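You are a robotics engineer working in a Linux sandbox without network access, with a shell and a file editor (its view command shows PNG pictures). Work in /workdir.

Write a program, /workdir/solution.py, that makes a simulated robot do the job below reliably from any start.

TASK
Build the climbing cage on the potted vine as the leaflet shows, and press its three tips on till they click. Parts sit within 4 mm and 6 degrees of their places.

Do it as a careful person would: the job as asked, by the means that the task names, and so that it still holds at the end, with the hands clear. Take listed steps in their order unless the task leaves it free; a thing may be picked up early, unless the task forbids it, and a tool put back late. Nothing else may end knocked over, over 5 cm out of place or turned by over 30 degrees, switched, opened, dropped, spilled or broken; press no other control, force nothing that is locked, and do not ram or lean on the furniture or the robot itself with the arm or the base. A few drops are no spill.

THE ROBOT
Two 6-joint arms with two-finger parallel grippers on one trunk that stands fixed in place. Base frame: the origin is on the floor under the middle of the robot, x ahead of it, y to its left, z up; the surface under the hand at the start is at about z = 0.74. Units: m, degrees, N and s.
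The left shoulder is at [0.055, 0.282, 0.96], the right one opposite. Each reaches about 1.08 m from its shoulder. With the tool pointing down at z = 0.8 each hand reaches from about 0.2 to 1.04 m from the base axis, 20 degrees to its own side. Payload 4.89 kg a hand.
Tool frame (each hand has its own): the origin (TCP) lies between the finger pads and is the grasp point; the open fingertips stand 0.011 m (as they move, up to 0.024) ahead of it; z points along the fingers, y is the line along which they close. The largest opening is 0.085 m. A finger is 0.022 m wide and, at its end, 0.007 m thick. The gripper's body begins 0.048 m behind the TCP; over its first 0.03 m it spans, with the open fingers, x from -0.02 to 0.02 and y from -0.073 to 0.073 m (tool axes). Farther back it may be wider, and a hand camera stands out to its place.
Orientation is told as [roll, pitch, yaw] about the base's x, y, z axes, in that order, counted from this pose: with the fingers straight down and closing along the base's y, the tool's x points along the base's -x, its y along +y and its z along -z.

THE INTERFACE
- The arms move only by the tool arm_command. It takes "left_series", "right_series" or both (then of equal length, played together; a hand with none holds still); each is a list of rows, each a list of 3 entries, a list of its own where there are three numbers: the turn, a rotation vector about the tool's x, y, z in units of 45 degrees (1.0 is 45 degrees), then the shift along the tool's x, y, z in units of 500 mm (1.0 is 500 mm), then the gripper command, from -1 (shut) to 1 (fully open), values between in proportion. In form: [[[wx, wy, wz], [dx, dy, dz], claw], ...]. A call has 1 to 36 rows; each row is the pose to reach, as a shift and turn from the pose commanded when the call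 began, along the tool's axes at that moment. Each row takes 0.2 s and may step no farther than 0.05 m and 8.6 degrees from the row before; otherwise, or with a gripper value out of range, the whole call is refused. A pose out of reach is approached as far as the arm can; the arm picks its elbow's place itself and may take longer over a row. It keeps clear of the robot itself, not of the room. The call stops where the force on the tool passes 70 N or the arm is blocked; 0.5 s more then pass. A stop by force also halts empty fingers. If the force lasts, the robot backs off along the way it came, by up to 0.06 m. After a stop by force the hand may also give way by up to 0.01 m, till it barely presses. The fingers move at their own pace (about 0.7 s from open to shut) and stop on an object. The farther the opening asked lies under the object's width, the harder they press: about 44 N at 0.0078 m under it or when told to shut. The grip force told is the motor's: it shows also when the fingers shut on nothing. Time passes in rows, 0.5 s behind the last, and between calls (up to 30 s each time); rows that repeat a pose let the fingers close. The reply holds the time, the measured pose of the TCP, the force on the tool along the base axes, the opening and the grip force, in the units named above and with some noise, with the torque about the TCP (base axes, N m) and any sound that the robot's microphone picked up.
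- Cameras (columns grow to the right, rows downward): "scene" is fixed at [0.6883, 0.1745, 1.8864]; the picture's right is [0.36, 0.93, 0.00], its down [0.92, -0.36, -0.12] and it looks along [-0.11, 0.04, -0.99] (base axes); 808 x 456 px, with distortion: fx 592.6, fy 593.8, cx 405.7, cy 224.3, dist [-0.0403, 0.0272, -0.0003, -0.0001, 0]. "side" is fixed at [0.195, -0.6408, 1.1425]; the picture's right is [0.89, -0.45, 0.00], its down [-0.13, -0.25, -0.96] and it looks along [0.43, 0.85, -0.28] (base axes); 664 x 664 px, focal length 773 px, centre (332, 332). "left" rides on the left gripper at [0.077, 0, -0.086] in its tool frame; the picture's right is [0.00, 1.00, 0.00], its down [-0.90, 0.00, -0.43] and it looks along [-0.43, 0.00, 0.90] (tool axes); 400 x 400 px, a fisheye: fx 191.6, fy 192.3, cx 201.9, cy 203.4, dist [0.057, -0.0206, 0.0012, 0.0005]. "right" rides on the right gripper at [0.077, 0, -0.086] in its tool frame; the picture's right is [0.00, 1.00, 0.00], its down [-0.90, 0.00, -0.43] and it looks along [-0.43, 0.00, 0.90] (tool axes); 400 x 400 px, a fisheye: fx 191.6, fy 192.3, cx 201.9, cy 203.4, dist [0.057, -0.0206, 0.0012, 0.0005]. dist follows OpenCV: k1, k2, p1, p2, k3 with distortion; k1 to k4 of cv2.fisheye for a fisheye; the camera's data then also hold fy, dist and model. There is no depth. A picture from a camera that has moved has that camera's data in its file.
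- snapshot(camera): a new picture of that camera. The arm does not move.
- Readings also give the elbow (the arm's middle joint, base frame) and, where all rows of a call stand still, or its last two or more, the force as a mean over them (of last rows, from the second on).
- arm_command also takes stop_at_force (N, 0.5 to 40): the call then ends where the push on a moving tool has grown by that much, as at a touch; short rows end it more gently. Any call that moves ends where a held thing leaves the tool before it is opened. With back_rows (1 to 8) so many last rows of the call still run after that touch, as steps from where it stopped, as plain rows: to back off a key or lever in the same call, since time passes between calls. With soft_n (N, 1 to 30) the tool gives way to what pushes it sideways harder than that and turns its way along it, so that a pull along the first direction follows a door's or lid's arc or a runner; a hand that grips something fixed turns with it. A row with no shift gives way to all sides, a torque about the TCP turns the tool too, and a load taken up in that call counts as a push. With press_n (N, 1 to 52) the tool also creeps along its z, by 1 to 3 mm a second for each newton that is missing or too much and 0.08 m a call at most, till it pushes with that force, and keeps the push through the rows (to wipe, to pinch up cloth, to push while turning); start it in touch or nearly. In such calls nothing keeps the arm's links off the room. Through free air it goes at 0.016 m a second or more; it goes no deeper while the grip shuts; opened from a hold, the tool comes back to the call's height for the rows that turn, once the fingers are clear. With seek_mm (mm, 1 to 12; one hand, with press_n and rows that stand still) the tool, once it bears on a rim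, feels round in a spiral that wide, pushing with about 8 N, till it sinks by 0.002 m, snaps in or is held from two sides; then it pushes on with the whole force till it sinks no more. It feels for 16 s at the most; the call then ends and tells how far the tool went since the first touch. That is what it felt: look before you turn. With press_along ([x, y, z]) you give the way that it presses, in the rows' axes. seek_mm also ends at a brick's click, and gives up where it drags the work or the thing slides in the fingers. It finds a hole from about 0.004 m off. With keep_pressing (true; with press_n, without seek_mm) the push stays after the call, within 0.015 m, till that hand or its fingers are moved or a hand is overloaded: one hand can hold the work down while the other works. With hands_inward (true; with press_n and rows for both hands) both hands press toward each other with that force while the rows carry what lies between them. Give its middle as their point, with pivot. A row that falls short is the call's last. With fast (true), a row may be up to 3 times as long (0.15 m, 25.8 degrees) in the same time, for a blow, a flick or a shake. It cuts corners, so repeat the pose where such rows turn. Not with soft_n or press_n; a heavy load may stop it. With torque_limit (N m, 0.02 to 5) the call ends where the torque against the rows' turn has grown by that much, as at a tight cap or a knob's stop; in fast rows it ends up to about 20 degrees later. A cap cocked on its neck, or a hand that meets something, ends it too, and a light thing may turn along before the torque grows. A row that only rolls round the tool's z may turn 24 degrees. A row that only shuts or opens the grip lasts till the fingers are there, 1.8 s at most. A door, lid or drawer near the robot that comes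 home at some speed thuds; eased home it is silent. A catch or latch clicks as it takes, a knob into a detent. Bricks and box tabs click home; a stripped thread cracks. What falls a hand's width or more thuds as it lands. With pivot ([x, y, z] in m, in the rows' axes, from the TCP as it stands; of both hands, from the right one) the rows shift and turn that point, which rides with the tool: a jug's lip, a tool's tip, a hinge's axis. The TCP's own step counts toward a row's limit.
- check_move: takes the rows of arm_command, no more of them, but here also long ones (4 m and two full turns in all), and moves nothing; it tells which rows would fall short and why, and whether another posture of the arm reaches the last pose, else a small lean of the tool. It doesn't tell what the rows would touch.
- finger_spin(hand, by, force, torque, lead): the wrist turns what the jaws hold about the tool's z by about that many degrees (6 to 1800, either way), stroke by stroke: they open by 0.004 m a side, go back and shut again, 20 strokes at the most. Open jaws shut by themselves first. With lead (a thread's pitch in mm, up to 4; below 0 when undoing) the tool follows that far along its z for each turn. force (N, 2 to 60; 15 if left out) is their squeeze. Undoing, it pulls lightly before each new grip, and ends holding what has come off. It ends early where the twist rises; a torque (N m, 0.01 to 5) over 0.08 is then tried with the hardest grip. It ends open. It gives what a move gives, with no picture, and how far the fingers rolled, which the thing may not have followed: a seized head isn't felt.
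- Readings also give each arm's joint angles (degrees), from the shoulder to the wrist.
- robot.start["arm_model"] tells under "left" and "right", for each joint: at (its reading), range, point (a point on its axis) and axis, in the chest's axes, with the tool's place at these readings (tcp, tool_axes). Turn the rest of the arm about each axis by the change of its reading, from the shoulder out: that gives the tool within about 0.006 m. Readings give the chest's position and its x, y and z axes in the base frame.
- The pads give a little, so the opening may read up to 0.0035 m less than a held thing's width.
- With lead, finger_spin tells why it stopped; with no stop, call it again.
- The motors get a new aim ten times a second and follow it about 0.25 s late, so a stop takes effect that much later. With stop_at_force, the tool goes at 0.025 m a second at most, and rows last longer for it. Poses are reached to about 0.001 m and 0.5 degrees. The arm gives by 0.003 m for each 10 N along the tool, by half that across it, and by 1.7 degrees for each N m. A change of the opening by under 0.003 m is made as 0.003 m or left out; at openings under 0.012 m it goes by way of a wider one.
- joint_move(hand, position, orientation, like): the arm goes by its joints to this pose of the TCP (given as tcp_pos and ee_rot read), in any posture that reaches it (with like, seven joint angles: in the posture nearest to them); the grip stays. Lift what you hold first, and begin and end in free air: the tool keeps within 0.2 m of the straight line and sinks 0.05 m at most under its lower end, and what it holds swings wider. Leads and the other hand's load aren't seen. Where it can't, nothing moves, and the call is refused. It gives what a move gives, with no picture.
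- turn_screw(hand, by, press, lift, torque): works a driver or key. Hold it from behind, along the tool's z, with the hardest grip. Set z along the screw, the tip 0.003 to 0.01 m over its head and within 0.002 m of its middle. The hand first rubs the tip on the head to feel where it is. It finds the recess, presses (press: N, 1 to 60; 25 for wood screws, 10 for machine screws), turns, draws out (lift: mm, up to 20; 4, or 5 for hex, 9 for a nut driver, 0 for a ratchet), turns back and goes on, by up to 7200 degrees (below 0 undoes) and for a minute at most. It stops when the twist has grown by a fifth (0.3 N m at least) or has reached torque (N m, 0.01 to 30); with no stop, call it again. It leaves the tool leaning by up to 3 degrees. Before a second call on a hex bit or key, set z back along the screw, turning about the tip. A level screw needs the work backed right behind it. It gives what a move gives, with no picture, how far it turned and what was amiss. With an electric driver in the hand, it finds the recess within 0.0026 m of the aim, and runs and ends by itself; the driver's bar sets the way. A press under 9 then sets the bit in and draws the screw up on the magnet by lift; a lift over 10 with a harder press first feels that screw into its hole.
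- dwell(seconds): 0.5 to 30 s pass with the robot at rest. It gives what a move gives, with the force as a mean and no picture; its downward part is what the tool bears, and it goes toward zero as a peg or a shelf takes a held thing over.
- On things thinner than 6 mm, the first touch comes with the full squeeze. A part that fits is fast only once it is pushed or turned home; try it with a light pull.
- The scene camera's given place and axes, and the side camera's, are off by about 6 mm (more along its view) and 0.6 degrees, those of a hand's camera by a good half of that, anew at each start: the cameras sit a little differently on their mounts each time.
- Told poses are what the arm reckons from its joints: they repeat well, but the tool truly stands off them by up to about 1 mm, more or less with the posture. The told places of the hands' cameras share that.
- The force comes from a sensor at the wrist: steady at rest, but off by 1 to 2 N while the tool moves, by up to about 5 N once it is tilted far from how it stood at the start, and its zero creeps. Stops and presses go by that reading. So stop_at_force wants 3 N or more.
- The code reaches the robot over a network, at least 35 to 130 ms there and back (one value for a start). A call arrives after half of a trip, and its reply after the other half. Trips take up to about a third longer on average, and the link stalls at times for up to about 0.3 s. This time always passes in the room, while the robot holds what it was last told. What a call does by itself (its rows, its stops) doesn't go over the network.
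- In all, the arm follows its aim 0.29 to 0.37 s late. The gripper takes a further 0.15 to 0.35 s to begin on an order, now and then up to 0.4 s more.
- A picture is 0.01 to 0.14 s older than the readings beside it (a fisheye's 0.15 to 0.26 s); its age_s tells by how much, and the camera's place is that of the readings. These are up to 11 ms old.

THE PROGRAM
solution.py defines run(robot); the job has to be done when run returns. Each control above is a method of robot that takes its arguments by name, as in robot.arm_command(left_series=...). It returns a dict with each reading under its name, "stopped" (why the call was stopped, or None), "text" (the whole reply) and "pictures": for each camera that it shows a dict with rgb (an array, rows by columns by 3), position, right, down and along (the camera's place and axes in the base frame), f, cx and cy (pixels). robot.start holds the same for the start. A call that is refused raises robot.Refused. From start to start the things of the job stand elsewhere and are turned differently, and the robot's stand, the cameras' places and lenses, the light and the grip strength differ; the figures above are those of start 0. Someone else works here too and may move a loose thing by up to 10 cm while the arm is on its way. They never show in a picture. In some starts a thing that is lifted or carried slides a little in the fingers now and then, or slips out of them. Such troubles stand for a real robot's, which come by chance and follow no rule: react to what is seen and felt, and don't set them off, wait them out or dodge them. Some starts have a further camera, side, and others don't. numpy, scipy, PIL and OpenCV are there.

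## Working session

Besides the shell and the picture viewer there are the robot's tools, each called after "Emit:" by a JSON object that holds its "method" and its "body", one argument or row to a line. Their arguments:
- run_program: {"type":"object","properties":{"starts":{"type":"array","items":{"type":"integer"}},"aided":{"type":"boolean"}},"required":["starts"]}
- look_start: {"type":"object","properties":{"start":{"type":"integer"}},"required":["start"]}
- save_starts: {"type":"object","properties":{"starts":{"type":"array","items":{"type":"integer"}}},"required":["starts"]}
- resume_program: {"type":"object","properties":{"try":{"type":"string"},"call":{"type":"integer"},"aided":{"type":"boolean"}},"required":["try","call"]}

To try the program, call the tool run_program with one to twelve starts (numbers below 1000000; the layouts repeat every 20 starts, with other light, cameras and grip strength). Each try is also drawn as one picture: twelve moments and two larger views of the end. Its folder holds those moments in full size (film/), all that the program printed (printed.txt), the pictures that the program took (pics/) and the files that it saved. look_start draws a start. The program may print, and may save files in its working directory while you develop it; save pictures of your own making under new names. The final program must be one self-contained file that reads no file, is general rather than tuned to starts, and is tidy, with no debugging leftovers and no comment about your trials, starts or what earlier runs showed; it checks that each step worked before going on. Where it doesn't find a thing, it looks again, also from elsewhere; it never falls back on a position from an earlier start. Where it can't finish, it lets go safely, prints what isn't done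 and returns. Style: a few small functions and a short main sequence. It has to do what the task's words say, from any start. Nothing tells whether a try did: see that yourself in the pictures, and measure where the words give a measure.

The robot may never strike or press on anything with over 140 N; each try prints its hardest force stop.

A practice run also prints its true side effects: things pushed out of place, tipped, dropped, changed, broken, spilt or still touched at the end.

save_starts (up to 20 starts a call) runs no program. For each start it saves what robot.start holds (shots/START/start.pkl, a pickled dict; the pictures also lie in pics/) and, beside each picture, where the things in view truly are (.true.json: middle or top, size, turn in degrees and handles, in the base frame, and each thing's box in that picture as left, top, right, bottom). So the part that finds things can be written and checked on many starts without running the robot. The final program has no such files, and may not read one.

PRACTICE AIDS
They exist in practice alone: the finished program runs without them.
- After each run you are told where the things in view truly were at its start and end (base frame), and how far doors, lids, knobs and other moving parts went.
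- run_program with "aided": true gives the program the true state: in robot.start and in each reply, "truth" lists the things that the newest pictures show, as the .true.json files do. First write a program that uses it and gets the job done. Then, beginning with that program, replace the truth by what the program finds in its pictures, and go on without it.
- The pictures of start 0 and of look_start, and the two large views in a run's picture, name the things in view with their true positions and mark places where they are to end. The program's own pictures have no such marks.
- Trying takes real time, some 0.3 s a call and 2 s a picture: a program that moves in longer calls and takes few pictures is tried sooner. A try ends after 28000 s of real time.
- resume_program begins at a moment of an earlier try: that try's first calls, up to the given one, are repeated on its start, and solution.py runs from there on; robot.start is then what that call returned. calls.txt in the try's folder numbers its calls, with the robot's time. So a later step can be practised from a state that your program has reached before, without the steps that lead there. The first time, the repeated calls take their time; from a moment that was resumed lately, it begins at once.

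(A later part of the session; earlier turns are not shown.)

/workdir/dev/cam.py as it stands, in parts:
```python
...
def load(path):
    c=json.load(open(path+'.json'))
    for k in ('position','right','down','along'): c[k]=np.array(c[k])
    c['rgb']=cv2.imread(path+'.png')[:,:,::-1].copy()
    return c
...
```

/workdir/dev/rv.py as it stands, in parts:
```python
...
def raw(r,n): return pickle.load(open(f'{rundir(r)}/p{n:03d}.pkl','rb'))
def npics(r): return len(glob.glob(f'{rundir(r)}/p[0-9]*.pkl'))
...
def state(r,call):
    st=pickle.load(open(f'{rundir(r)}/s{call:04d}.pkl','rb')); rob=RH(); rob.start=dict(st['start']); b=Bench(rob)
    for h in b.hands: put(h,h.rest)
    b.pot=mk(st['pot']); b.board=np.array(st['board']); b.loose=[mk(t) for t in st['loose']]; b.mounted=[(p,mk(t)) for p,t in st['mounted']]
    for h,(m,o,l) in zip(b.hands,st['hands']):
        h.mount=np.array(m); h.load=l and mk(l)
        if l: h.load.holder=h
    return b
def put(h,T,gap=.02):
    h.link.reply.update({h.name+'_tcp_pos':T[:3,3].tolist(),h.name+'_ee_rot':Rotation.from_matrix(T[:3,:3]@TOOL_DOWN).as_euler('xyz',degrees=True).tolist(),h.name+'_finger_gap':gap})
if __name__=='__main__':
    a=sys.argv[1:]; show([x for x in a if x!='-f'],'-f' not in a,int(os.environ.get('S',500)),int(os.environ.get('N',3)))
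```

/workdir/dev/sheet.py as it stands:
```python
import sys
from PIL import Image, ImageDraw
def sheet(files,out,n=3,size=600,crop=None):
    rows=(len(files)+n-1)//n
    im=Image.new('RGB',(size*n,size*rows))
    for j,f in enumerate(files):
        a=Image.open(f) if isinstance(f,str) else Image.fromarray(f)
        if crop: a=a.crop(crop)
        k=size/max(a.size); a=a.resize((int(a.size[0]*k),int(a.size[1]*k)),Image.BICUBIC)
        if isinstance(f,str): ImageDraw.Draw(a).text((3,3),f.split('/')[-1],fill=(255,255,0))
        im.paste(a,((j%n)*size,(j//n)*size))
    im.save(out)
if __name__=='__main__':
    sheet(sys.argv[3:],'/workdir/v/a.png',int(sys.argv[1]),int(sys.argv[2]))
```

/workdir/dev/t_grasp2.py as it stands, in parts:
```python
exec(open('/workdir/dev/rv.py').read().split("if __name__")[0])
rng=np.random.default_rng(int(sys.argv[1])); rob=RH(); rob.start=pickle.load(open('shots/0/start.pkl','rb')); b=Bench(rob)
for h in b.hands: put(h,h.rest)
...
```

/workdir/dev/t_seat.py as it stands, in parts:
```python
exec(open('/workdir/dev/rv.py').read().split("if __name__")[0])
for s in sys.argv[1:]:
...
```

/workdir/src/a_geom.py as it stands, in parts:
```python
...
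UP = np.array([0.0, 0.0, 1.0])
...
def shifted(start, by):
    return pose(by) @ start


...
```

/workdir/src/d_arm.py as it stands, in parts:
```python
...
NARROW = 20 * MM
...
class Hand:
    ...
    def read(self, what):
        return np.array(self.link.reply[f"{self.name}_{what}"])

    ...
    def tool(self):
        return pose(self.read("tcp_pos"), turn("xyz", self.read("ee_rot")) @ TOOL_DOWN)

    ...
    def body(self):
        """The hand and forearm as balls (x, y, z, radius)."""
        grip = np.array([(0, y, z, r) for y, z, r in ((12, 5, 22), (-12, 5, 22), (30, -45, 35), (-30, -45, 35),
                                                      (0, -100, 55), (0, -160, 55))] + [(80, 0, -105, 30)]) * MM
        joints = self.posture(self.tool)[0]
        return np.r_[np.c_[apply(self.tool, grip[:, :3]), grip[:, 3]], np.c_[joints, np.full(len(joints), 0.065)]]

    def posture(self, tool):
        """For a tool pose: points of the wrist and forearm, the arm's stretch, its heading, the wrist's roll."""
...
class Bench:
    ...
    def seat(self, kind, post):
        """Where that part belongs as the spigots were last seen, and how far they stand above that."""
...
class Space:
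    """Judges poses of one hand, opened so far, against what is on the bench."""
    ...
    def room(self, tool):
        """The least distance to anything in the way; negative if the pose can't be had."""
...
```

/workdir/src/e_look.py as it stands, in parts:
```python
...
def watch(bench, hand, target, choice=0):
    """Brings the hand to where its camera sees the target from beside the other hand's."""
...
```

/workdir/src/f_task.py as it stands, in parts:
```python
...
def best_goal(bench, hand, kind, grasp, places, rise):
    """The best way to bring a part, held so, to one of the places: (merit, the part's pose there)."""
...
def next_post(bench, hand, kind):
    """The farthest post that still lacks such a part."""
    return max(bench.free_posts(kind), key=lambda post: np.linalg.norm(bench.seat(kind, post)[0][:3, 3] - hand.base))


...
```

```bash
cd /workdir && cat > /tmp/t.py <<'E'
exec(open('/workdir/dev/rv.py').read().split("if __name__")[0])
s0=pickle.load(open('shots/0/start.pkl','rb'))
def clear(b):
    l,r=b.hands; A,B=l.body(),r.body(); D=np.linalg.norm(A[:,None,:3]-B[:,:3],axis=-1)-A[:,None,3]-B[:,3]; i,j=np.unravel_index(D.argmin(),D.shape); return round(D.min()*1e3),i,j
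b=state('012_16',209); l,r=b.hands; part=r.load; put(r,r.rest)
post=next_post(b,r,part.kind); seat,st=b.seat(part.kind,post); m,goal=best_goal(b,r,part.kind,np.linalg.inv(part.pose),[seat],.07)
put(r,shifted(goal@np.linalg.inv(part.pose),(st+.028)*UP),.015); print(r.tool[:3,3],r.tool[:3,2])
l.move=lambda *gs:(put(l,gs[-1]),print(gs[-1][:3,3],gs[-1][:3,2],l.posture(gs[-1])[1:]))
watch(b,l,seat[:3,3]+st*UP); print(clear(b),Space(b,l,NARROW).room(l.tool)); print(l.body(),r.body())
put(l,shifted(l.tool,[0,.023,0])); print(clear(b))
for run in ('012_13','012_16','012_19','012_32'):
    out=[]
    for n in range(npics(run)):
        d=raw(run,n)
        if d['name']=='left' and any(v[2] for v in d['hands'].values()):
            for x in b.hands: put(x,d['hands'][x.name][0])
            out.append(clear(b)[0])
    print(run,out)
E
python3 /tmp/t.py; grep -h -A3 "== try_on" runs/012_start*/log.txt | grep "err" | awk '{print}' | grep -v "err \[ *-\?[0-2]\.[0-9]* \+-\?[0-2]\.[0-9]* \+-\?[0-2]\.[0-9]* *\]" | cut -c1-160
```

```text
[0.49 0.2  1.04] [ 0.36  0.35 -0.86]
[0.4  0.29 1.08] [ 0.6  -0.6  -0.53] (np.float64(0.2637861311390483), np.float64(48.81522985608567), np.float64(-97.17259902547038))
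(35, np.int64(1), np.int64(2)) 0.034909418743463344
[[ 0.41  0.3   1.08  0.02]
 [ 0.39  0.28  1.08  0.02]
 [ 0.39  0.34  1.11  0.04]
 [ 0.35  0.3   1.11  0.04]
 [ 0.34  0.35  1.13  0.06]
 [ 0.3   0.39  1.17  0.06]
 [ 0.31  0.39  1.07  0.03]
 [ 0.26  0.44  1.21  0.07]
 [ 0.19  0.36  1.22  0.07]
 [ 0.09  0.45  1.22  0.07]
 [ 0.04  0.39  1.21  0.07]
 [-0.02  0.33  1.19  0.07]
 [-0.07  0.27  1.18  0.07]] [[ 0.48  0.21  1.03  0.02]
 [ 0.5   0.2   1.03  0.02]
 [ 0.45  0.21  1.08  0.04]
 [ 0.49  0.17  1.08  0.04]
 [ 0.45  0.17  1.12  0.06]
 [ 0.43  0.15  1.17  0.06]
 [ 0.4   0.12  1.09  0.03]
 [ 0.4   0.12  1.25  0.07]
 [ 0.34  0.06  1.2   0.07]
 [ 0.43 -0.04  1.2   0.07]
 [ 0.38 -0.09  1.22  0.07]
 [ 0.33 -0.15  1.25  0.07]
 [ 0.27 -0.2   1.28  0.07]]
(55, np.int64(1), np.int64(2))
012_13 [40, 34, 31, 27, 42, 37, 51, 52, 37, 38, 36, 39, 34, 38, 51, 50, 49, 61, 33, 53, 34, 54]
012_16 [39, 32, 32, 24, 58, 53, 49, 51, 392, 321, 364, 41, 49, 45, 47, 35, 38, 48, 50, 35, 47, 31, 39, 33, 44, 41, 37]
012_19 [47, 42, 56, 52, 47, 41, 49, 47, 35, 37, 31, 31, 36, 38, 48, 39, 38, 49, 36, 53, 32, 40]
012_32 [44, 41, 54, 50, 52, 48, 51, 44, 35, 37, 43, 47, 36, 37, 42, 40, 34, 46, 35, 46, 37, 48]
  t396.9 #213 l n15  at [ 400.4  317.1 1082. ] err [ 0.3 23.1  0.7] F[1.2 3.3 1.1] gap 18.7 j6 -91 
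  t540.9 #305 l n26  at [ 576.4  688.9 1020.3] err [-26.9 427.3 -68.9] F[-0.1 -0.6 -0.1] gap 0.0 j6 -29 |stopped in row 8 (left hand): the held thing left the t
```

```bash
cd /workdir; wc -l src/*.py; cat src/a_geom.py src/b_shapes.py
```

```text
   82 src/a_geom.py
  169 src/b_shapes.py
  241 src/c_vision.py
  265 src/d_arm.py
  180 src/e_look.py
  294 src/f_task.py
 1231 total
"""Builds the climbing cage on the potted vine: long stakes, hoop, short stakes, hoop, tips."""
import re
from contextlib import suppress
from copy import copy
from dataclasses import dataclass
from itertools import islice, product
from typing import Callable

import cv2
import numpy as np
from scipy.linalg import block_diag
from scipy.spatial.transform import Rotation

MM = 0.001
UP = np.array([0.0, 0.0, 1.0])
TOOL_DOWN = np.diag([-1.0, 1.0, -1.0])


class Trouble(Exception):
    """A step did not work out."""


# ---------------------------------------------------------------- poses

def unit(v):
    return v / np.maximum(np.linalg.norm(v, axis=-1, keepdims=True), 1e-12)


def pose(place=(0, 0, 0), axes=np.eye(3)):
    result = np.eye(4)
    result[:3, :3], result[:3, 3] = axes, place
    return result


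def turn(order, *degrees):
    return Rotation.from_euler(order, np.squeeze(degrees), degrees=True).as_matrix()


def spun(degrees):
    return pose(axes=turn("z", degrees))


def nudge(step):
    """The pose of a shift (step[:3]) and a rotation vector (step[3:])."""
    return pose(step[:3], cv2.Rodrigues(np.asarray(step[3:], float))[0])


def slack(shift, tilt, spin=None, rise=None):
    """The nudges that a pose may take, as columns; given in mm and degrees."""
    return np.diag(np.r_[np.array([shift, shift, rise or shift]) * MM, np.radians([tilt, tilt, spin or tilt])])


def riding(rider, frame):
    """The matrix that turns nudges of the frame into those of a pose that rides on it."""
    seen = np.linalg.inv(rider) @ frame
    axes = seen[:3, :3]
    return np.block([[axes, np.cross(seen[:3, 3], axes.T).T], [0 * axes, axes]])


def shifted(start, by):
    return pose(by) @ start


def apply(frame, points):
    return points @ frame[:3, :3].T + frame[:3, 3]


def bearing(v):
    return np.degrees(np.arctan2(v[1], v[0]))


def wrapped(degrees, period=360):
    return (degrees + period / 2) % period - period / 2


def lean(part_pose, against=UP):
    return np.degrees(np.arccos(np.clip(part_pose[:3, 2] @ against, -1, 1)))


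def apart(a, b):
    return np.linalg.norm(a[:3, 3] - b[:3, 3])


# ---------------------------------------------------------------- colours (white-balanced pixels)

def ramp(x, zero, one):
    return np.clip((x - zero) / (one - zero), 0, 1)


def chroma(rgb):
    """How much greener than red, and greener than blue, the pixels are."""
    logs = np.log(rgb + 0.04)
    return logs[..., 1] - logs[..., 0], logs[..., 1] - logs[..., 2]


def green(rgb):
    u, v = chroma(rgb)
    return ramp(u - 0.2 * np.maximum(v - 0.55, 0), 0.12, 0.22) * ramp(v, 0.03, 0.15)


def lime(rgb):
    u, v = chroma(rgb)
    return ramp(v, 0.25, 0.5) * ramp(u, -0.1, 0) * ramp(u, 0.24, 0.15)


def orange(rgb):
    u, v = chroma(rgb)
    return ramp(-u - 0.12 * v, 0.2, 0.4)


# ---------------------------------------------------------------- the kit

TABLE = 0.74
BOARD_HEIGHT = 9 * MM
BOARD_HALF = np.array([85, 95]) * MM
PEG_PITCH = 62 * MM
CAGE_RADIUS = 55 * MM
PEG_SEAT = 90 * MM
SPIGOT = 28 * MM
HOOP_HEIGHT = 12 * MM
FINGER_REACH = 24 * MM
FINGER_HALF = 11 * MM
THIRDS = np.array([turn("z", 120 * i)[:, 0] for i in range(3)])


@dataclass(eq=False)
class Kind:
    name: str
    colour: Callable
    skin: np.ndarray        # surface points with their normals
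    core: np.ndarray        # points well inside
    width: float            # across, where the fingers hold it
    attitudes: list         # ways to lie, as poses about a point inside it
    grasps: list = ()       # (cost, tool pose in the part's frame), good for mounting it
    rough_grasps: list = ()  # the same, good only for laying it down elsewhere
    shoulder: float = 0.0   # height of the foot of its spigot


@dataclass(eq=False)
class Part:
    kind: Kind
    pose: np.ndarray        # in the base frame, or in the tool frame while held
    holder: object = None   # the hand that holds it
    match: float = 0.0      # share of its outline that the last fit found
    edges: int = 0          # number of outline points that the last fit found

    @property
    def middle(self):
        return apply(self.pose, self.kind.core.mean(0))

    @property
    def evidence(self):
        return self.match ** 2 * self.edges


def lathe(profile, centre=(0, 0, 0)):
    """Surface points with their normals of a (radius, height) profile in mm, turned about z."""
    profile = np.array(profile, float)
    runs = np.diff(profile, axis=0)
    slopes = np.unwrap(np.arctan2(-runs[:, 0], runs[:, 1]))
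    stations = []
    for start, run, slope, following in zip(profile, runs, slopes, [*slopes[1:], -np.inf]):
        count = max(1, round(np.linalg.norm(run) / 1.2))
        stations += [(*(start + run * (k + 0.5) / count), slope) for k in range(count)]
        stations += [(*(start + run), s) for s in np.arange(slope + 0.05, max(slope, following), 0.1)]
    r, h, s = np.array(stations).T[:, :, None]
    a = np.linspace(0, 2 * np.pi, int(max(60, 4 * r.max())), endpoint=False)
    points = np.stack([r * np.cos(a), r * np.sin(a), h + 0 * a], -1) * MM + centre
    normals = np.stack([np.cos(s) * np.cos(a), np.cos(s) * np.sin(a), np.sin(s) + 0 * a], -1)
    return np.concatenate([points, normals], -1).reshape(-1, 6)


def stake_skin(foot, shoulder, centre=(0, 0, 0)):
    return lathe([(6, foot), (7.5, foot), (7.5, shoulder), (4, shoulder), (4, shoulder + 21),
                  (2.9, shoulder + 26), (1.5, shoulder + 28), (1, shoulder + 28)], centre)


def along_axis(low, high):
    return np.outer(np.arange(low, high + 1, 6) * MM, UP)


def attitudes(anchor, leans, step, spins=(0,)):
    """Poses with the part's anchor point at the origin, leaning every way, about step degrees apart."""
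    return [pose(axes=turn("yz", tilt, heading)) @ spun(spin) @ pose(-np.array(anchor) * MM) for tilt in leans
            for heading in np.linspace(0, 360, max(1, round(360 * np.sin(np.radians(tilt)) / step)), endpoint=False)
            for spin in spins]


def tool_axes(heading, tilt, spin=0):
    """Fingers down, tilted toward the heading; without spin the camera is on the low side."""
    return turn("yz", -tilt, heading) @ TOOL_DOWN @ turn("z", spin)


def slant_grasps(*choices):
    """From all round the part: the leading corner of the pads that deep past its axis, at that height."""
    return [(cost, spun(heading) @ pose(np.array([depth, 0, height]) * MM, tool_axes(0, tilt))
             @ pose([FINGER_HALF, 0, -FINGER_REACH]))
            for cost, tilt, depth, height in choices for heading in range(0, 360, 15)]


def top_grasps(heights, depths, tilts, spins, cost=0):
    """On a lying part: the fingertips that deep past the point of its axis at that height."""
    return [(cost + abs(heading) / 10 + abs(tilt - 90) / 15 + abs(height - heights[0]) / 6 + 1.5 * (depths[0] - depth),
             pose(height * MM * UP, tool_axes(heading, tilt, spin)) @ pose((depth * MM - FINGER_REACH) * UP))
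            for heading, tilt, spin, depth, height in product((0, -18, 18, -40, 40), tilts, spins, depths, heights)]


def make_stake(name, colour, shoulder):
    grasps = slant_grasps((0, 30, 17, shoulder - 30), (3, 40, 17, shoulder - 28), (12, 45, 6, shoulder - 16))
    rough = top_grasps((shoulder / 2, 14, shoulder - 12), (6, 3), range(30, 151, 20), (0, 180))
    return Kind(name, colour, stake_skin(0, shoulder), along_axis(4, shoulder + 22), 15 * MM,
                attitudes((0, 0, shoulder / 2 + 10), range(0, 166, 10), 10), grasps, rough, shoulder * MM)


def make_hoop():
    ring = lathe([(55, 0), (59, 0), (59, 12), (51, 12), (51, 0), (55, 0)])
    eyes = np.vstack([lathe([(5, 0), (10, 0), (10, 12), (5, 12)], CAGE_RADIUS * d) for d in THIRDS])
    core = np.array([turn("z", a) @ [55, 0, 6] for a in range(0, 360, 10) if a % 120] +
                    [turn("z", a) @ [r, 0, 6] for a in (0, 120, 240) for r in (48, 62)]) * MM
    grasps = [(cost, spun(eye + off) @ pose([CAGE_RADIUS, 0, FINGER_REACH + 2 * MM], tool_axes(side, 0)))
              for eye in (0, 120, 240) for cost, off in ((0, 60), (6, 35), (6, 85)) for side in (90, -90)]
    return Kind("hoop", green, np.vstack([ring, eyes]), core, 8 * MM,
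                attitudes((48, 0, 6), range(0, 61, 12), 18, range(0, 360, 8)), grasps, grasps)


def make_tip():
    dome = [(10 * np.cos(a), 18 + 10 * np.sin(a)) for a in np.linspace(0, 1.5, 16)]
    skin = lathe([(5, 0), (10, 0), *dome])
    grasps = slant_grasps((0, 45, 8.5, 17.5), (3, 55, 8.5, 19.5), (7, 45, 6, 15.5))
    rough = top_grasps((10, 3, 19), (8, 5, 2.5), range(30, 151, 20), (0, 180))
    rough += [(cost + abs(aside) + abs(askew) / 3, grasp @ pose([aside * MM, 0, 0]) @ spun(askew))
              for cost, grasp in top_grasps([14], (8, 5), [90], (90, -90), 5)
              for aside, askew in product((0, -2.5, 2.5, -5, 5), (0, -10, 10))]
    return Kind("tip", orange, skin, along_axis(8, 20), 20 * MM,
                attitudes((0, 0, 14), (90, 0, 50, 130), 36), grasps, rough)


def make_pot():
    """The pot is known by its three pegs; its frame lies on the table."""
    skin = np.vstack([stake_skin(79, 90, CAGE_RADIUS * d) for d in THIRDS])
    core = np.vstack([along_axis(84, 110) + CAGE_RADIUS * d for d in THIRDS])
    return Kind("potted vine", green, skin, core, 15 * MM, attitudes((55, 0, 90), [0], 1, range(0, 360, 5)))


LONG_STAKE = make_stake("long stake", green, 100)
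SHORT_STAKE = make_stake("short stake", lime, 65)
HOOP, TIP, POT = make_hoop(), make_tip(), make_pot()
LEAFLET = [LONG_STAKE] * 3 + [HOOP] + [SHORT_STAKE] * 3 + [HOOP] + [TIP] * 3

HOOP_LEVELS = (190 * MM, 267 * MM)
LEVELS = {LONG_STAKE: PEG_SEAT, SHORT_STAKE: 202 * MM, TIP: 279 * MM}
```

```bash
cd /workdir; cat src/c_vision.py src/d_arm.py
```

```text
# ---------------------------------------------------------------- pictures

FAR = 9.0
CELL = 4 * MM


def hand_boxes(opening):
    """The gripper as boxes (low corner, high corner) in the tool frame."""
    half = opening / MM / 2
    ahead = 24 - 13 * (half / 42.5) ** 3
    side = [([-11, half, ahead - 6], [11, half + 7, ahead]),
            ([-11, half, ahead - 39], [11, half + 14, ahead - 6]),
            ([-20, half, -48], [20, half + 30, ahead - 39]),
            ([-20, half, -85], [20, max(68, half + 31), -40])]
    mirrored = [([a[0], -b[1], a[2]], [b[0], -a[1], b[2]]) for a, b in side]
    middle = [([-20, -43, -85], [20, 43, -48]), ([-57, -40, -190], [40, 40, -78]),
              ([40, -15, -130], [101, 15, -80])]
    return np.array(side + mirrored + middle) * MM


def box_points(box, count=2):
    steps = np.array(list(product(np.linspace(0, 1, count), repeat=3)))
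    return box[0] + steps * (box[1] - box[0])


class Picture:
    """One shot of a hand's fisheye camera, white-balanced on the table."""

    def __init__(self, hand, data):
        self.hand, self.tools = hand, {h: h.tool for h in (hand, hand.other)}
        axes = Rotation.from_matrix(np.column_stack([data["right"], data["down"], data["along"]]))
        self.told = pose(data["position"], axes.as_matrix())
        self.focal = np.array([data["f"], data["fy"]])
        self.centre = np.array([data["cx"], data["cy"]])
        self.distortion = np.r_[data["dist"][::-1], 1]
        self.rgb = data["rgb"] / self.white(data["rgb"].astype(np.float32))
        self.open_view = self.past([h for h in self.tools if h is hand or h.load])
        self.masks, self.depths = {}, {}

    @staticmethod
    def white(rgb):
        pixels = rgb[rgb.max(-1) > 0.6 * np.percentile(rgb.max(-1), 95)]
        return np.median(pixels[np.ptp(pixels, axis=1) <= 0.25 * pixels.max(1)], axis=0)

    @property
    def frame(self):
        return self.told @ self.hand.mount

    def project(self, local):
        radius = np.hypot(local[..., 0], local[..., 1]) + 1e-12
        angle = np.minimum(np.arctan2(radius, local[..., 2]), 1.5)
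        scale = angle * np.polyval(self.distortion, angle ** 2) / radius
        return local[..., :2] * scale[..., None] * self.focal + self.centre

    def past(self, hands):
        """1 where the picture shows the room, 0 on these grippers and outside the lens."""
        mask = np.zeros(self.rgb.shape[:2], np.uint8)
        cv2.circle(mask[4:-4, 4:-4], tuple(int(c) - 4 for c in self.centre), int(1.12 * self.focal[0]), 1, -1)
        for hand in hands:
            for box in hand_boxes(hand.gap)[:9]:
                corners = self.project(apply(np.linalg.inv(self.frame) @ hand.tool, box_points(box, 3)))
                cv2.fillConvexPoly(mask, cv2.convexHull(np.round(corners).astype(np.int32)), 0)
        return mask

    def to_camera(self, part):
        return np.linalg.inv(self.frame) @ (self.tools[part.holder] @ part.pose if part.holder else part.pose)

    def among(self, parts):
        """The same picture, knowing also how far off these parts are at each pixel, colour by colour."""
        picture = copy(self)
        picture.depths = dict(self.depths)
        for colour in {part.kind.colour for part in parts}:
            local = np.vstack([apply(self.to_camera(p), p.kind.skin[:, :3]) for p in parts if p.kind.colour is colour])
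            depth = np.full(self.rgb.shape[:2], FAR, np.float32)
            np.minimum.at(depth, nearest(depth, self.project(local)), np.linalg.norm(local, axis=1).astype(np.float32))
            depth = cv2.morphologyEx(depth, cv2.MORPH_OPEN, np.ones((5, 5), np.uint8))
            picture.depths[colour] = np.minimum(depth, self.depths.get(colour, FAR))
        return picture

    def mask(self, colour):
        if colour not in self.masks:
            self.masks[colour] = cv2.GaussianBlur(colour(cv2.GaussianBlur(self.rgb, (0, 0), 0.8)), (0, 0), 1.2)
        return self.masks[colour]


def nearest(image, pixels):
    """The rows and columns of the nearest pixels; the image's border stands for all beyond it."""
    index = np.clip(np.round(pixels).astype(int), 0, np.array(image.shape[1::-1]) - 1)
    return index[..., 1], index[..., 0]


def pick(image, pixels):
    return image[nearest(image, pixels)]


def shown(pictures, colour, points):
    """How well the pictures agree, from 0 to 1, that something not yet known has the colour at these places."""
    total = count = 0
    for picture in pictures:
        unknown = picture.open_view
        for depth in picture.depths.values():
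            unknown = unknown & (cv2.erode(depth, np.ones((3, 3), np.uint8)) == FAR)
        index = nearest(unknown, picture.project(apply(np.linalg.inv(picture.frame), points)))
        total, count = total + unknown[index] * picture.mask(colour)[index], count + unknown[index]
    return total / np.maximum(count, min(0.7 * len(pictures), 3))


# ---------------------------------------------------------------- fitting outlines

def outline(picture, part):
    """The part's visible outline: its points, their pixels, the outward directions in the picture,
    and how far each point moves outward there when it shifts along the camera's axes."""
    frame, skin = picture.to_camera(part), part.kind.skin
    rays = unit(skin[:, :3] + frame[:3, :3].T @ frame[:3, 3])
    grazed = skin[abs(np.sum(rays * skin[:, 3:], 1)) < 0.052]
    local, normals = apply(frame, grazed[:, :3]), grazed[:, 3:] @ frame[:3, :3].T
    pixels = picture.project(local)
    slopes = np.stack([picture.project(local + 1e-6 * axis) - pixels for axis in np.eye(3)], -1) / 1e-6
    tangents = np.einsum("nij,nj->ni", slopes, np.cross(normals, local))
    outward = unit(tangents[:, ::-1] * [1, -1])
    outward *= np.sign(np.einsum("ni,nij,nj->n", outward, slopes, normals))[:, None]
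    beside, distance = pixels + 2.5 * outward, np.linalg.norm(local, axis=1)
    clear = pick(picture.open_view, pixels) & pick(picture.open_view, beside)
    for colour, depth in picture.depths.items():
        clear &= pick(depth, beside) == FAR if colour is part.kind.colour else pick(depth, pixels) > distance
    keep = np.flatnonzero(clear)
    keep = keep[np.unique(np.round(pixels[keep] / 1.2) @ [1, 1000], return_index=True)[1]]
    return grazed[keep, :3], pixels[keep], outward[keep], np.einsum("ni,nij->nj", outward[keep], slopes[keep])


def edge_offsets(picture, colour, pixels, outward, reach):
    """How many pixels outward the colour ends at each outline point, and whether it does."""
    steps = np.arange(-reach - 2, reach + 2.01, 0.5)
    lines = pixels[:, None] + steps[:, None] * outward[:, None]
    across = outward[:, None, ::-1] * [0.7, -0.7]
    rgb = sum(cv2.remap(picture.rgb, (lines + k * across).astype(np.float32), None, cv2.INTER_LINEAR)
              for k in (-1, 0, 1)) / 3
    likeness = colour(rgb)
    ends = likeness[:, :-8] * (1 - likeness[:, 8:])
    contrast = rgb[:, :-8] - rgb[:, 8:]
    sharpness = np.sum((rgb[:, 3:-5] - rgb[:, 5:-3]) * unit(contrast), -1)
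    best = np.argmax(ends * sharpness * (1 - 0.5 * (steps[4:-4] / reach) ** 2), 1)
    rows = np.arange(len(pixels))
    window = np.sum(rgb[rows[:, None], best[:, None] + np.arange(9)] * contrast[rows, best][:, None], -1)
    weights = np.clip(-np.diff(window), 0, None) ** 2 + 1e-12
    offsets = steps[best + 4] + weights @ np.arange(-1.75, 2, 0.5) / weights.sum(1)
    return offsets, (ends[rows, best] > 0.25) & (np.linalg.norm(contrast[rows, best], axis=1) > 0.04)


def edge_equations(parts, pictures, reach):
    """Linear equations for nudges of the parts, then of each picture's camera, and last for how
    much all outlines swell in the pictures; also grades the parts."""
    columns = 6 * (len(parts) + len(pictures)) + 1
    blocks, offsets, tally = [np.zeros((0, columns))], [np.zeros(0)], np.zeros((len(parts), 2))
    for k, picture in enumerate(pictures, len(parts)):
        picture = picture.among(parts)
        for i, part in enumerate(parts):
            points, pixels, outward, slopes = outline(picture, part)
            if not len(points):
                continue
            off, found = edge_offsets(picture, part.kind.colour, pixels, outward, reach)
            tally[i] += np.sum(found & (abs(off) < 1)), len(off)
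            frame, points, slopes = picture.to_camera(part), points[found], slopes[found]
            own, block = slopes @ frame[:3, :3], np.zeros((len(points), columns))
            block[:, 6 * i:6 * i + 6] = np.hstack([own, np.cross(points, own)])
            block[:, 6 * k:6 * k + 6] = -np.hstack([slopes, np.cross(apply(frame, points), slopes)])
            block[:, -1] = 1
            blocks.append(block)
            offsets.append(off[found])
    for part, (found, expected) in zip(parts, tally):
        part.match, part.edges = found / max(expected, 20), int(found)
    return np.vstack(blocks), np.concatenate(offsets)


def fit(parts, pictures, leeway, reaches=(8, 5, 3, 2, 2), wobble=0.3, misplaced=0):
    """Moves the parts onto their outlines, as far as the leeway (nudges as columns) lets them.
    Each camera may be off by wobble mm, and all alike by misplaced mm: gives that common nudge."""
    pictures, common = [copy(picture) for picture in pictures], slack(misplaced, 0.08 * misplaced)
    cameras = np.c_[block_diag(*[slack(wobble, 0.08 * wobble)] * len(pictures)), np.tile(common, (len(pictures), 1))]
    basis = block_diag(leeway, cameras, 0.5)
    moved = np.zeros(basis.shape[1])
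    for reach in reaches:
        slopes, offsets = edge_equations(parts, pictures, reach)
        slopes, step = slopes @ basis, np.zeros(len(moved))
        for _ in range(4):
            weights = 1 / (1 + ((offsets - slopes @ step) / (0.25 * reach)) ** 2)
            step = np.linalg.solve(slopes.T @ (slopes * weights[:, None]) + np.eye(len(moved)),
                                   slopes.T @ (weights * offsets) - moved)
        moved[:-1] += step[:-1]
        nudges = [nudge(row) for row in (basis @ step)[:-1].reshape(-1, 6)]
        for part, change in zip(parts, nudges):
            part.pose = part.pose @ change
        for picture, change in zip(pictures, nudges[len(parts):]):
            picture.told = picture.told @ change
    return nudge(common @ moved[-7:-1])


def guesses(kind, pictures, centre, span):
    """Groups of rival poses, one group for each place within span of the centre that suggests such a part."""
    cores = np.round([apply(attitude, kind.core) / CELL for attitude in kind.attitudes]).astype(int)
    margin, half = abs(cores).max((0, 1)), np.ceil(np.array(span) / CELL).astype(int)
    cells = centre + CELL * (np.moveaxis(np.indices(2 * (half + margin) + 1), 0, -1) - half - margin)
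    volume, above = np.zeros(cells.shape[:3], np.float32), cells[0, 0, :, 2] > TABLE - CELL
    volume[:, :, above] = shown(pictures, kind.colour, cells[:, :, above])
    inner = volume[tuple(slice(m, m + 2 * h + 1) for m, h in zip(margin, half))]
    seeds = np.argwhere(inner > max(0.4, np.sort(inner, None)[-4000:][0])) + margin
    strides = np.array(volume.strides) // volume.itemsize
    scores = np.array([volume.take((seeds @ strides)[:, None] + core @ strides).mean(1) for core in cores])
    while scores.size and scores.max() > 0.5:
        attitude, seed = np.unravel_index(scores.argmax(), scores.shape)
        distance = np.linalg.norm(seeds[:, None] - seeds[seed] - cores[attitude], axis=-1).min(1) * CELL
        near = scores * (np.linalg.norm(seeds - seeds[seed], axis=1) * CELL < 25 * MM)
        rivals = []
        for a in np.argsort(-near.max(1))[:np.sum(near.max(1) > 0.8 * near.max())]:
            if all(np.trace(kind.attitudes[a][:3, :3].T @ rival[:3, :3]) < 2.7 for rival in rivals):
                rivals.append(shifted(kind.attitudes[a], cells[tuple(seeds[near[a].argmax()])]))
        yield rivals
        scores[:, distance < kind.width / 2 + 7 * MM] = 0


def find(kind, pictures, known, centre, span, count, tries=3):
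    """Up to count parts of the kind, other than the known ones, within span of the centre."""
    pictures, found = [picture.among(known) for picture in pictures], []
    for rivals in islice(guesses(kind, pictures, centre, span), count + 4):
        parts = [Part(kind, rival) for rival in rivals[:tries]]
        for part in parts:
            fit([part], pictures, slack(10, 20), (7, 5, 3, 3, 2, 2))
        found = distinct(found + [max(parts, key=lambda part: part.evidence)])
        if sum(part.match > 0.8 for part in found) >= count:
            break
    return [part for part in found if part.match > 0.4][:count]


def distinct(parts):
    """The parts, best seen first, without the doubles."""
    kept = []
    for part in sorted(parts, key=lambda part: -part.evidence):
        if all(np.linalg.norm(part.middle - other.middle) > 14 * MM for other in kept):
            kept.append(part)
    return kept

# ---------------------------------------------------------------- the hands

WIDEST = 85 * MM
NARROW = 20 * MM
PATIENCE = 5                # setbacks at one part before giving up
SHELF = (0.70, 1.32)        # no part of an arm goes both beyond this x and above this z


class Link:
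    """The robot, with its newest readings and all that it has heard."""

    def __init__(self, robot):
        self.robot, self.reply, self.heard = robot, robot.start, []

    def ask(self, control, **arguments):
        try:
            reply = getattr(self.robot, control)(**arguments)
        except self.robot.Refused as refusal:
            raise Trouble(f"{control} was refused: {refusal}") from refusal
        self.reply = {**self.reply, **reply}
        self.heard += re.findall(r"heard: (.*)", reply["text"])
        return reply


class Hand:
    def __init__(self, link, name):
        self.link, self.name = link, name
        self.side = 1 if name == "left" else -1
        self.base = np.add(link.reply["chest position"], link.reply["arm_model"][name]["point"][0])
        self.rest = pose([0.40, 0.09 + 0.42 * self.side, 1.08], tool_axes(0, 0))
        self.mount, self.calibrated = np.eye(4), False
        self.opening = NARROW
        self.load = self.other = None

    def read(self, what):
        return np.array(self.link.reply[f"{self.name}_{what}"])

    @property
    def tool(self):
        return pose(self.read("tcp_pos"), turn("xyz", self.read("ee_rot")) @ TOOL_DOWN)

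    @property
    def gap(self):
        return float(self.read("finger_gap"))

    def body(self):
        """The hand and forearm as balls (x, y, z, radius)."""
        grip = np.array([(0, y, z, r) for y, z, r in ((12, 5, 22), (-12, 5, 22), (30, -45, 35), (-30, -45, 35),
                                                      (0, -100, 55), (0, -160, 55))] + [(80, 0, -105, 30)]) * MM
        joints = self.posture(self.tool)[0]
        return np.r_[np.c_[apply(self.tool, grip[:, :3]), grip[:, 3]], np.c_[joints, np.full(len(joints), 0.065)]]

    def posture(self, tool):
        """For a tool pose: points of the wrist and forearm, the arm's stretch, its heading, the wrist's roll."""
        wrist = tool[:3, 3] - 0.242 * tool[:3, 2]
        out = (wrist - self.base)[:2]
        heading = bearing(out) + self.side * np.degrees(np.arcsin(0.134 / max(np.linalg.norm(out), 0.135)))
        normal = turn("z", heading)[:, 1]
        forward = unit(np.cross(tool[:3, 2], normal))
        knuckle = wrist - 0.1 * forward
        reach = knuckle + self.side * 0.134 * normal - self.base
        stretch = np.linalg.norm(reach)
        elbow = reach / 2 + np.cross(unit(reach), normal) * np.sqrt(max(0.409 ** 2 - stretch ** 2 / 4, 0))
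        forearm = self.base + reach + np.outer([0, 0.2, 0.4, 0.6], elbow - reach)
        roll = bearing([-tool[:3, 0] @ forward, tool[:3, 1] @ forward])
        return np.vstack([wrist, knuckle, forearm]), stretch, heading, -roll

    def line(self, start, end, step=30 * MM):
        """Poses from start to end; the hand turns the way that keeps the wrist's roll in range."""
        ends = []
        for tool in (start, end):
            swing = Rotation.align_vectors([tool[:3, 2]], [-UP])[0]
            _, _, heading, roll = self.posture(tool)
            yaw = heading + roll + wrapped(bearing(swing.inv().apply(-tool[:3, 0])) - heading - roll)
            ends.append(np.r_[tool[:3, 3], swing.as_rotvec(degrees=True), yaw])
        change = ends[1] - ends[0]
        count = int(max(apart(start, end) / step, (np.linalg.norm(change[3:6]) + abs(change[6])) / 7)) + 1
        return [pose(x[:3], Rotation.from_rotvec(x[3:6], degrees=True).as_matrix() @ tool_axes(x[6], 0))
                for x in np.linspace(*ends, count + 1)[1:]]

    def follow(self, path, **options):
        """Runs along the poses; tells whether the hand got there unstopped."""
        size = 36 if options else 22
        for first in range(0, len(path), size):
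            goals = path[first:first + size]
            steps = [np.linalg.inv(self.tool) @ goal for goal in goals]
            rows = [[(Rotation.from_matrix(s[:3, :3]).as_rotvec(degrees=True) / 45).tolist(),
                     (s[:3, 3] / 0.5).tolist(), 2 * self.opening / WIDEST - 1] for s in steps]
            reply = self.link.ask("arm_command", **{f"{self.name}_series": rows}, **options)
            if reply["stopped"] or apart(self.tool, goals[-1]) > 8 * MM:
                return False
        return True

    def move(self, *goals, step=30 * MM):
        path = [self.tool]
        for goal in goals:
            path += self.line(path[-1], goal, step)
        if not self.follow(path[1:]):
            raise Trouble(f"the {self.name} hand did not get there: {self.link.reply['stopped']}")

    def feel(self, goal, force, step=1.2 * MM):
        """Creeps toward the goal till it meets that force; tells how far it stayed short."""
        self.follow(self.line(self.tool, goal, step), stop_at_force=force)
        return apart(self.tool, goal)

    def grip(self, opening):
        self.opening = opening
        self.follow([self.tool])

    def snapshot(self):
        return Picture(self, self.link.ask("snapshot", camera=self.name)["pictures"][self.name])

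    def look(self):
        self.link.ask("dwell", seconds=0.5)
        return self.snapshot()


# ---------------------------------------------------------------- what stands where

class Bench:
    """What is known of the table."""

    def __init__(self, robot):
        self.link = Link(robot)
        self.hands = left, right = Hand(self.link, "left"), Hand(self.link, "right")
        left.other, right.other = right, left
        self.pot = None
        self.board = None
        self.loose = []
        self.mounted = []       # (post, part) in the leaflet's order; hoops have no post
        self.lost_at = None     # where a part last went missing

    def cage(self):
        return [self.pot] + [part for _, part in self.mounted] if self.pot else []

    def things(self, but=()):
        return [part for part in self.cage() + self.loose if part not in but]

    def missing(self, kind):
        """How many parts of the kind are neither mounted nor known to lie somewhere."""
        return LEAFLET.count(kind) - sum(part.kind is kind for part in self.things())

    def free_posts(self, kind):
        return [None] if kind is HOOP else sorted({0, 1, 2} - {p for p, part in self.mounted if part.kind is kind})

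    def hands_for(self, place):
        """The hands that may reach the place, first the one on its side of the pot."""
        hands = self.hands if place[1] > self.pot.pose[1, 3] else self.hands[::-1]
        return [hand for hand in hands if hand is hands[0] or np.linalg.norm(place - hand.base) < 0.85]

    def floor(self, points):
        """The height under the points: of the table, the stake board or the things along the back."""
        if self.board is None:
            return np.full(len(points), TABLE)
        local = apply(np.linalg.inv(self.board), points)
        behind = points[:, 0] - self.board[0, 3] - BOARD_HALF[0] - 60 * MM
        back = np.clip(2.7 * behind, 0, np.where(points[:, 1] > self.pot.pose[1, 3], 0.27, 0.05))
        for part in self.loose if back.any() else ():
            back *= np.linalg.norm(points[:, :2] - part.pose[:2, 3], axis=1) > 60 * MM
        return self.board[2, 3] - BOARD_HEIGHT * (abs(local[:, :2]) > BOARD_HALF + 2 * MM).any(1) + back

    def obstacles(self, but=()):
        """Everything in the way, as balls (x, y, z, radius)."""
        groups = [(apply(part.pose, part.kind.core), part.kind.width / 2 + MM) for part in self.things(but)]
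        if self.pot:
            wall = [turn("z", a) @ [r, 0, z] for a in range(0, 360, 10) for r, z in ((66, 78), (64, 60), (58, 30))]
            soil = [turn("z", a) @ [r, 0, 68] for a in range(0, 360, 20) for r in (20, 40, 55)]
            leaves = [turn("z", a) @ [r, 0, z] for a in (60, 180, 300) for r, z in ((36, 130), (15, 152))]
            groups += [(apply(self.pot.pose, np.array(points) * MM), radius * MM)
                       for points, radius in ((wall + soil, 9), (leaves, 15))]
        if self.board is not None:
            pegs = np.array(list(product((0, 58 * MM), (-PEG_PITCH, 0, PEG_PITCH), (5 * MM, 14 * MM))))
            groups.append((apply(self.board, pegs), 5 * MM))
        return np.vstack([np.zeros((0, 4))] + [np.c_[points, np.full(len(points), r)] for points, r in groups])

    def home(self, kind, post, tier=None):
        """Where that part belongs by the leaflet; tier counts the parts of its kind below it."""
        if kind is HOOP:
            tier = sum(part.kind is HOOP for _, part in self.mounted) if tier is None else tier
            return self.pot.pose @ pose(HOOP_LEVELS[tier] * UP)
        return self.pot.pose @ pose(CAGE_RADIUS * THIRDS[post] + LEVELS[kind] * UP)

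    def seat(self, kind, post):
        """Where that part belongs as the spigots were last seen, and how far they stand above that."""
        if kind is LONG_STAKE:
            return self.home(kind, post), SPIGOT
        stakes = {p: part for p, part in self.mounted if part.kind.shoulder}
        tops = np.array([apply(stakes[p].pose, (stakes[p].kind.shoulder + 22 * MM) * UP) for p in range(3)])
        if kind is not HOOP:
            return pose(tops[post] + (HOOP_HEIGHT - 22 * MM) * UP), SPIGOT - HOOP_HEIGHT
        around = np.sum(((tops - tops.mean(0)) @ [1, 1j, 0]) / (THIRDS @ [1, 1j, 0]))
        return pose(tops.mean(0) - 22 * MM * UP) @ spun(np.degrees(np.angle(around))), SPIGOT

    def straighten(self):
        """Takes the mounted parts to be just where the leaflet has them."""
        for index, (post, part) in enumerate(self.mounted):
            part.pose = self.home(part.kind, post, LEAFLET[:index].count(HOOP))


class Space:
    """Judges poses of one hand, opened so far, against what is on the bench."""

    def __init__(self, bench, hand, opening, but=(), load=None):
        self.bench, self.hand, self.load = bench, hand, load
        self.balls = np.r_[bench.obstacles(but), hand.other.body()]
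        self.boxes = hand_boxes(opening)
        self.corners = np.vstack([box_points(box, 3) for box in self.boxes])

    def room(self, tool):
        """The least distance to anything in the way; negative if the pose can't be had."""
        if lean(tool) < 112:
            return -1.0
        joints, stretch, _, roll = self.hand.posture(tool)
        corners = apply(tool, self.corners)
        if (not 0.2 < stretch < 0.795 or abs(roll) > 168
                or np.any((joints[:, 0] + 0.06 > SHELF[0]) & (joints[:, 2] + 0.06 > SHELF[1]))
                or np.any(corners[:, 2] < self.bench.floor(corners) - MM)
                or joints[:, 2].min() < TABLE + 0.1 or joints[:, 0].max() > 0.86):
            return -1.0
        local = apply(np.linalg.inv(tool), self.balls[:, :3])[:, None]
        outside = np.maximum(np.maximum(self.boxes[:, 0] - local, local - self.boxes[:, 1]), 0)
        gaps = [np.linalg.norm(outside, axis=-1), np.linalg.norm(self.balls[:, None, :3] - joints, axis=-1) - 0.065]
        if self.load:
            core = apply(tool @ self.load.pose, self.load.kind.core)
            gaps.append(np.linalg.norm(self.balls[:, None, :3] - core, axis=-1) - self.load.kind.width / 2)
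        return np.min(np.hstack(gaps).min(1) - self.balls[:, 3])

    def merit(self, *tools):
        """Higher for poses with more room and an easier posture; -inf if one of them can't be had."""
        room = 1.0
        for tool in tools:
            room = min(room, self.room(tool))
            if room < MM:
                return -np.inf
        _, stretch, heading, roll = self.hand.posture(tools[0])
        backward = max(-turn("z", heading)[:, 0] @ tools[0][:3, 2], 0)
        return 14 * np.tanh(room / (12 * MM)) - (roll / 60) ** 2 - 6 * backward - 60 * max(stretch - 0.72, 0)


def travel(bench, hand, goal):
    """Takes the hand to the goal, straight if the way is free, else over the top or round the front."""
    space, start = Space(bench, hand, max(hand.opening, hand.gap * bool(hand.load)), load=hand.load), hand.tool
    needed = min(15 * MM, 0.8 * space.room(start), 0.8 * space.room(goal))
    low = min(start[2, 3], goal[2, 3])
    routes = [[]] + [[shifted(end, [-back * (end[0, 3] > 0.38), 0, max(height - end[2, 3], 0)]) for end in (start, goal)]
                     for back in (0, 0.07, 0.15) for height in np.arange(low + 0.04, max(1.19, low + 0.05), 0.04)]

    def room_along(route):
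        stops = [start, *route, goal]
        return min(space.room(tool) for a, b in zip(stops, stops[1:]) for tool in hand.line(a, b, 15 * MM))

    rooms = []
    for route in routes:
        rooms.append(room_along(route))
        if rooms[-1] >= needed and rooms[-1] > 0:
            break
    if max(rooms) < min(0, needed):
        raise Trouble(f"no free way for the {hand.name} hand")
    hand.move(*routes[int(np.argmax(rooms))], goal)


def park(bench, hand):
    if apart(hand.tool, hand.rest) > 10 * MM:
        travel(bench, hand, hand.rest)
```

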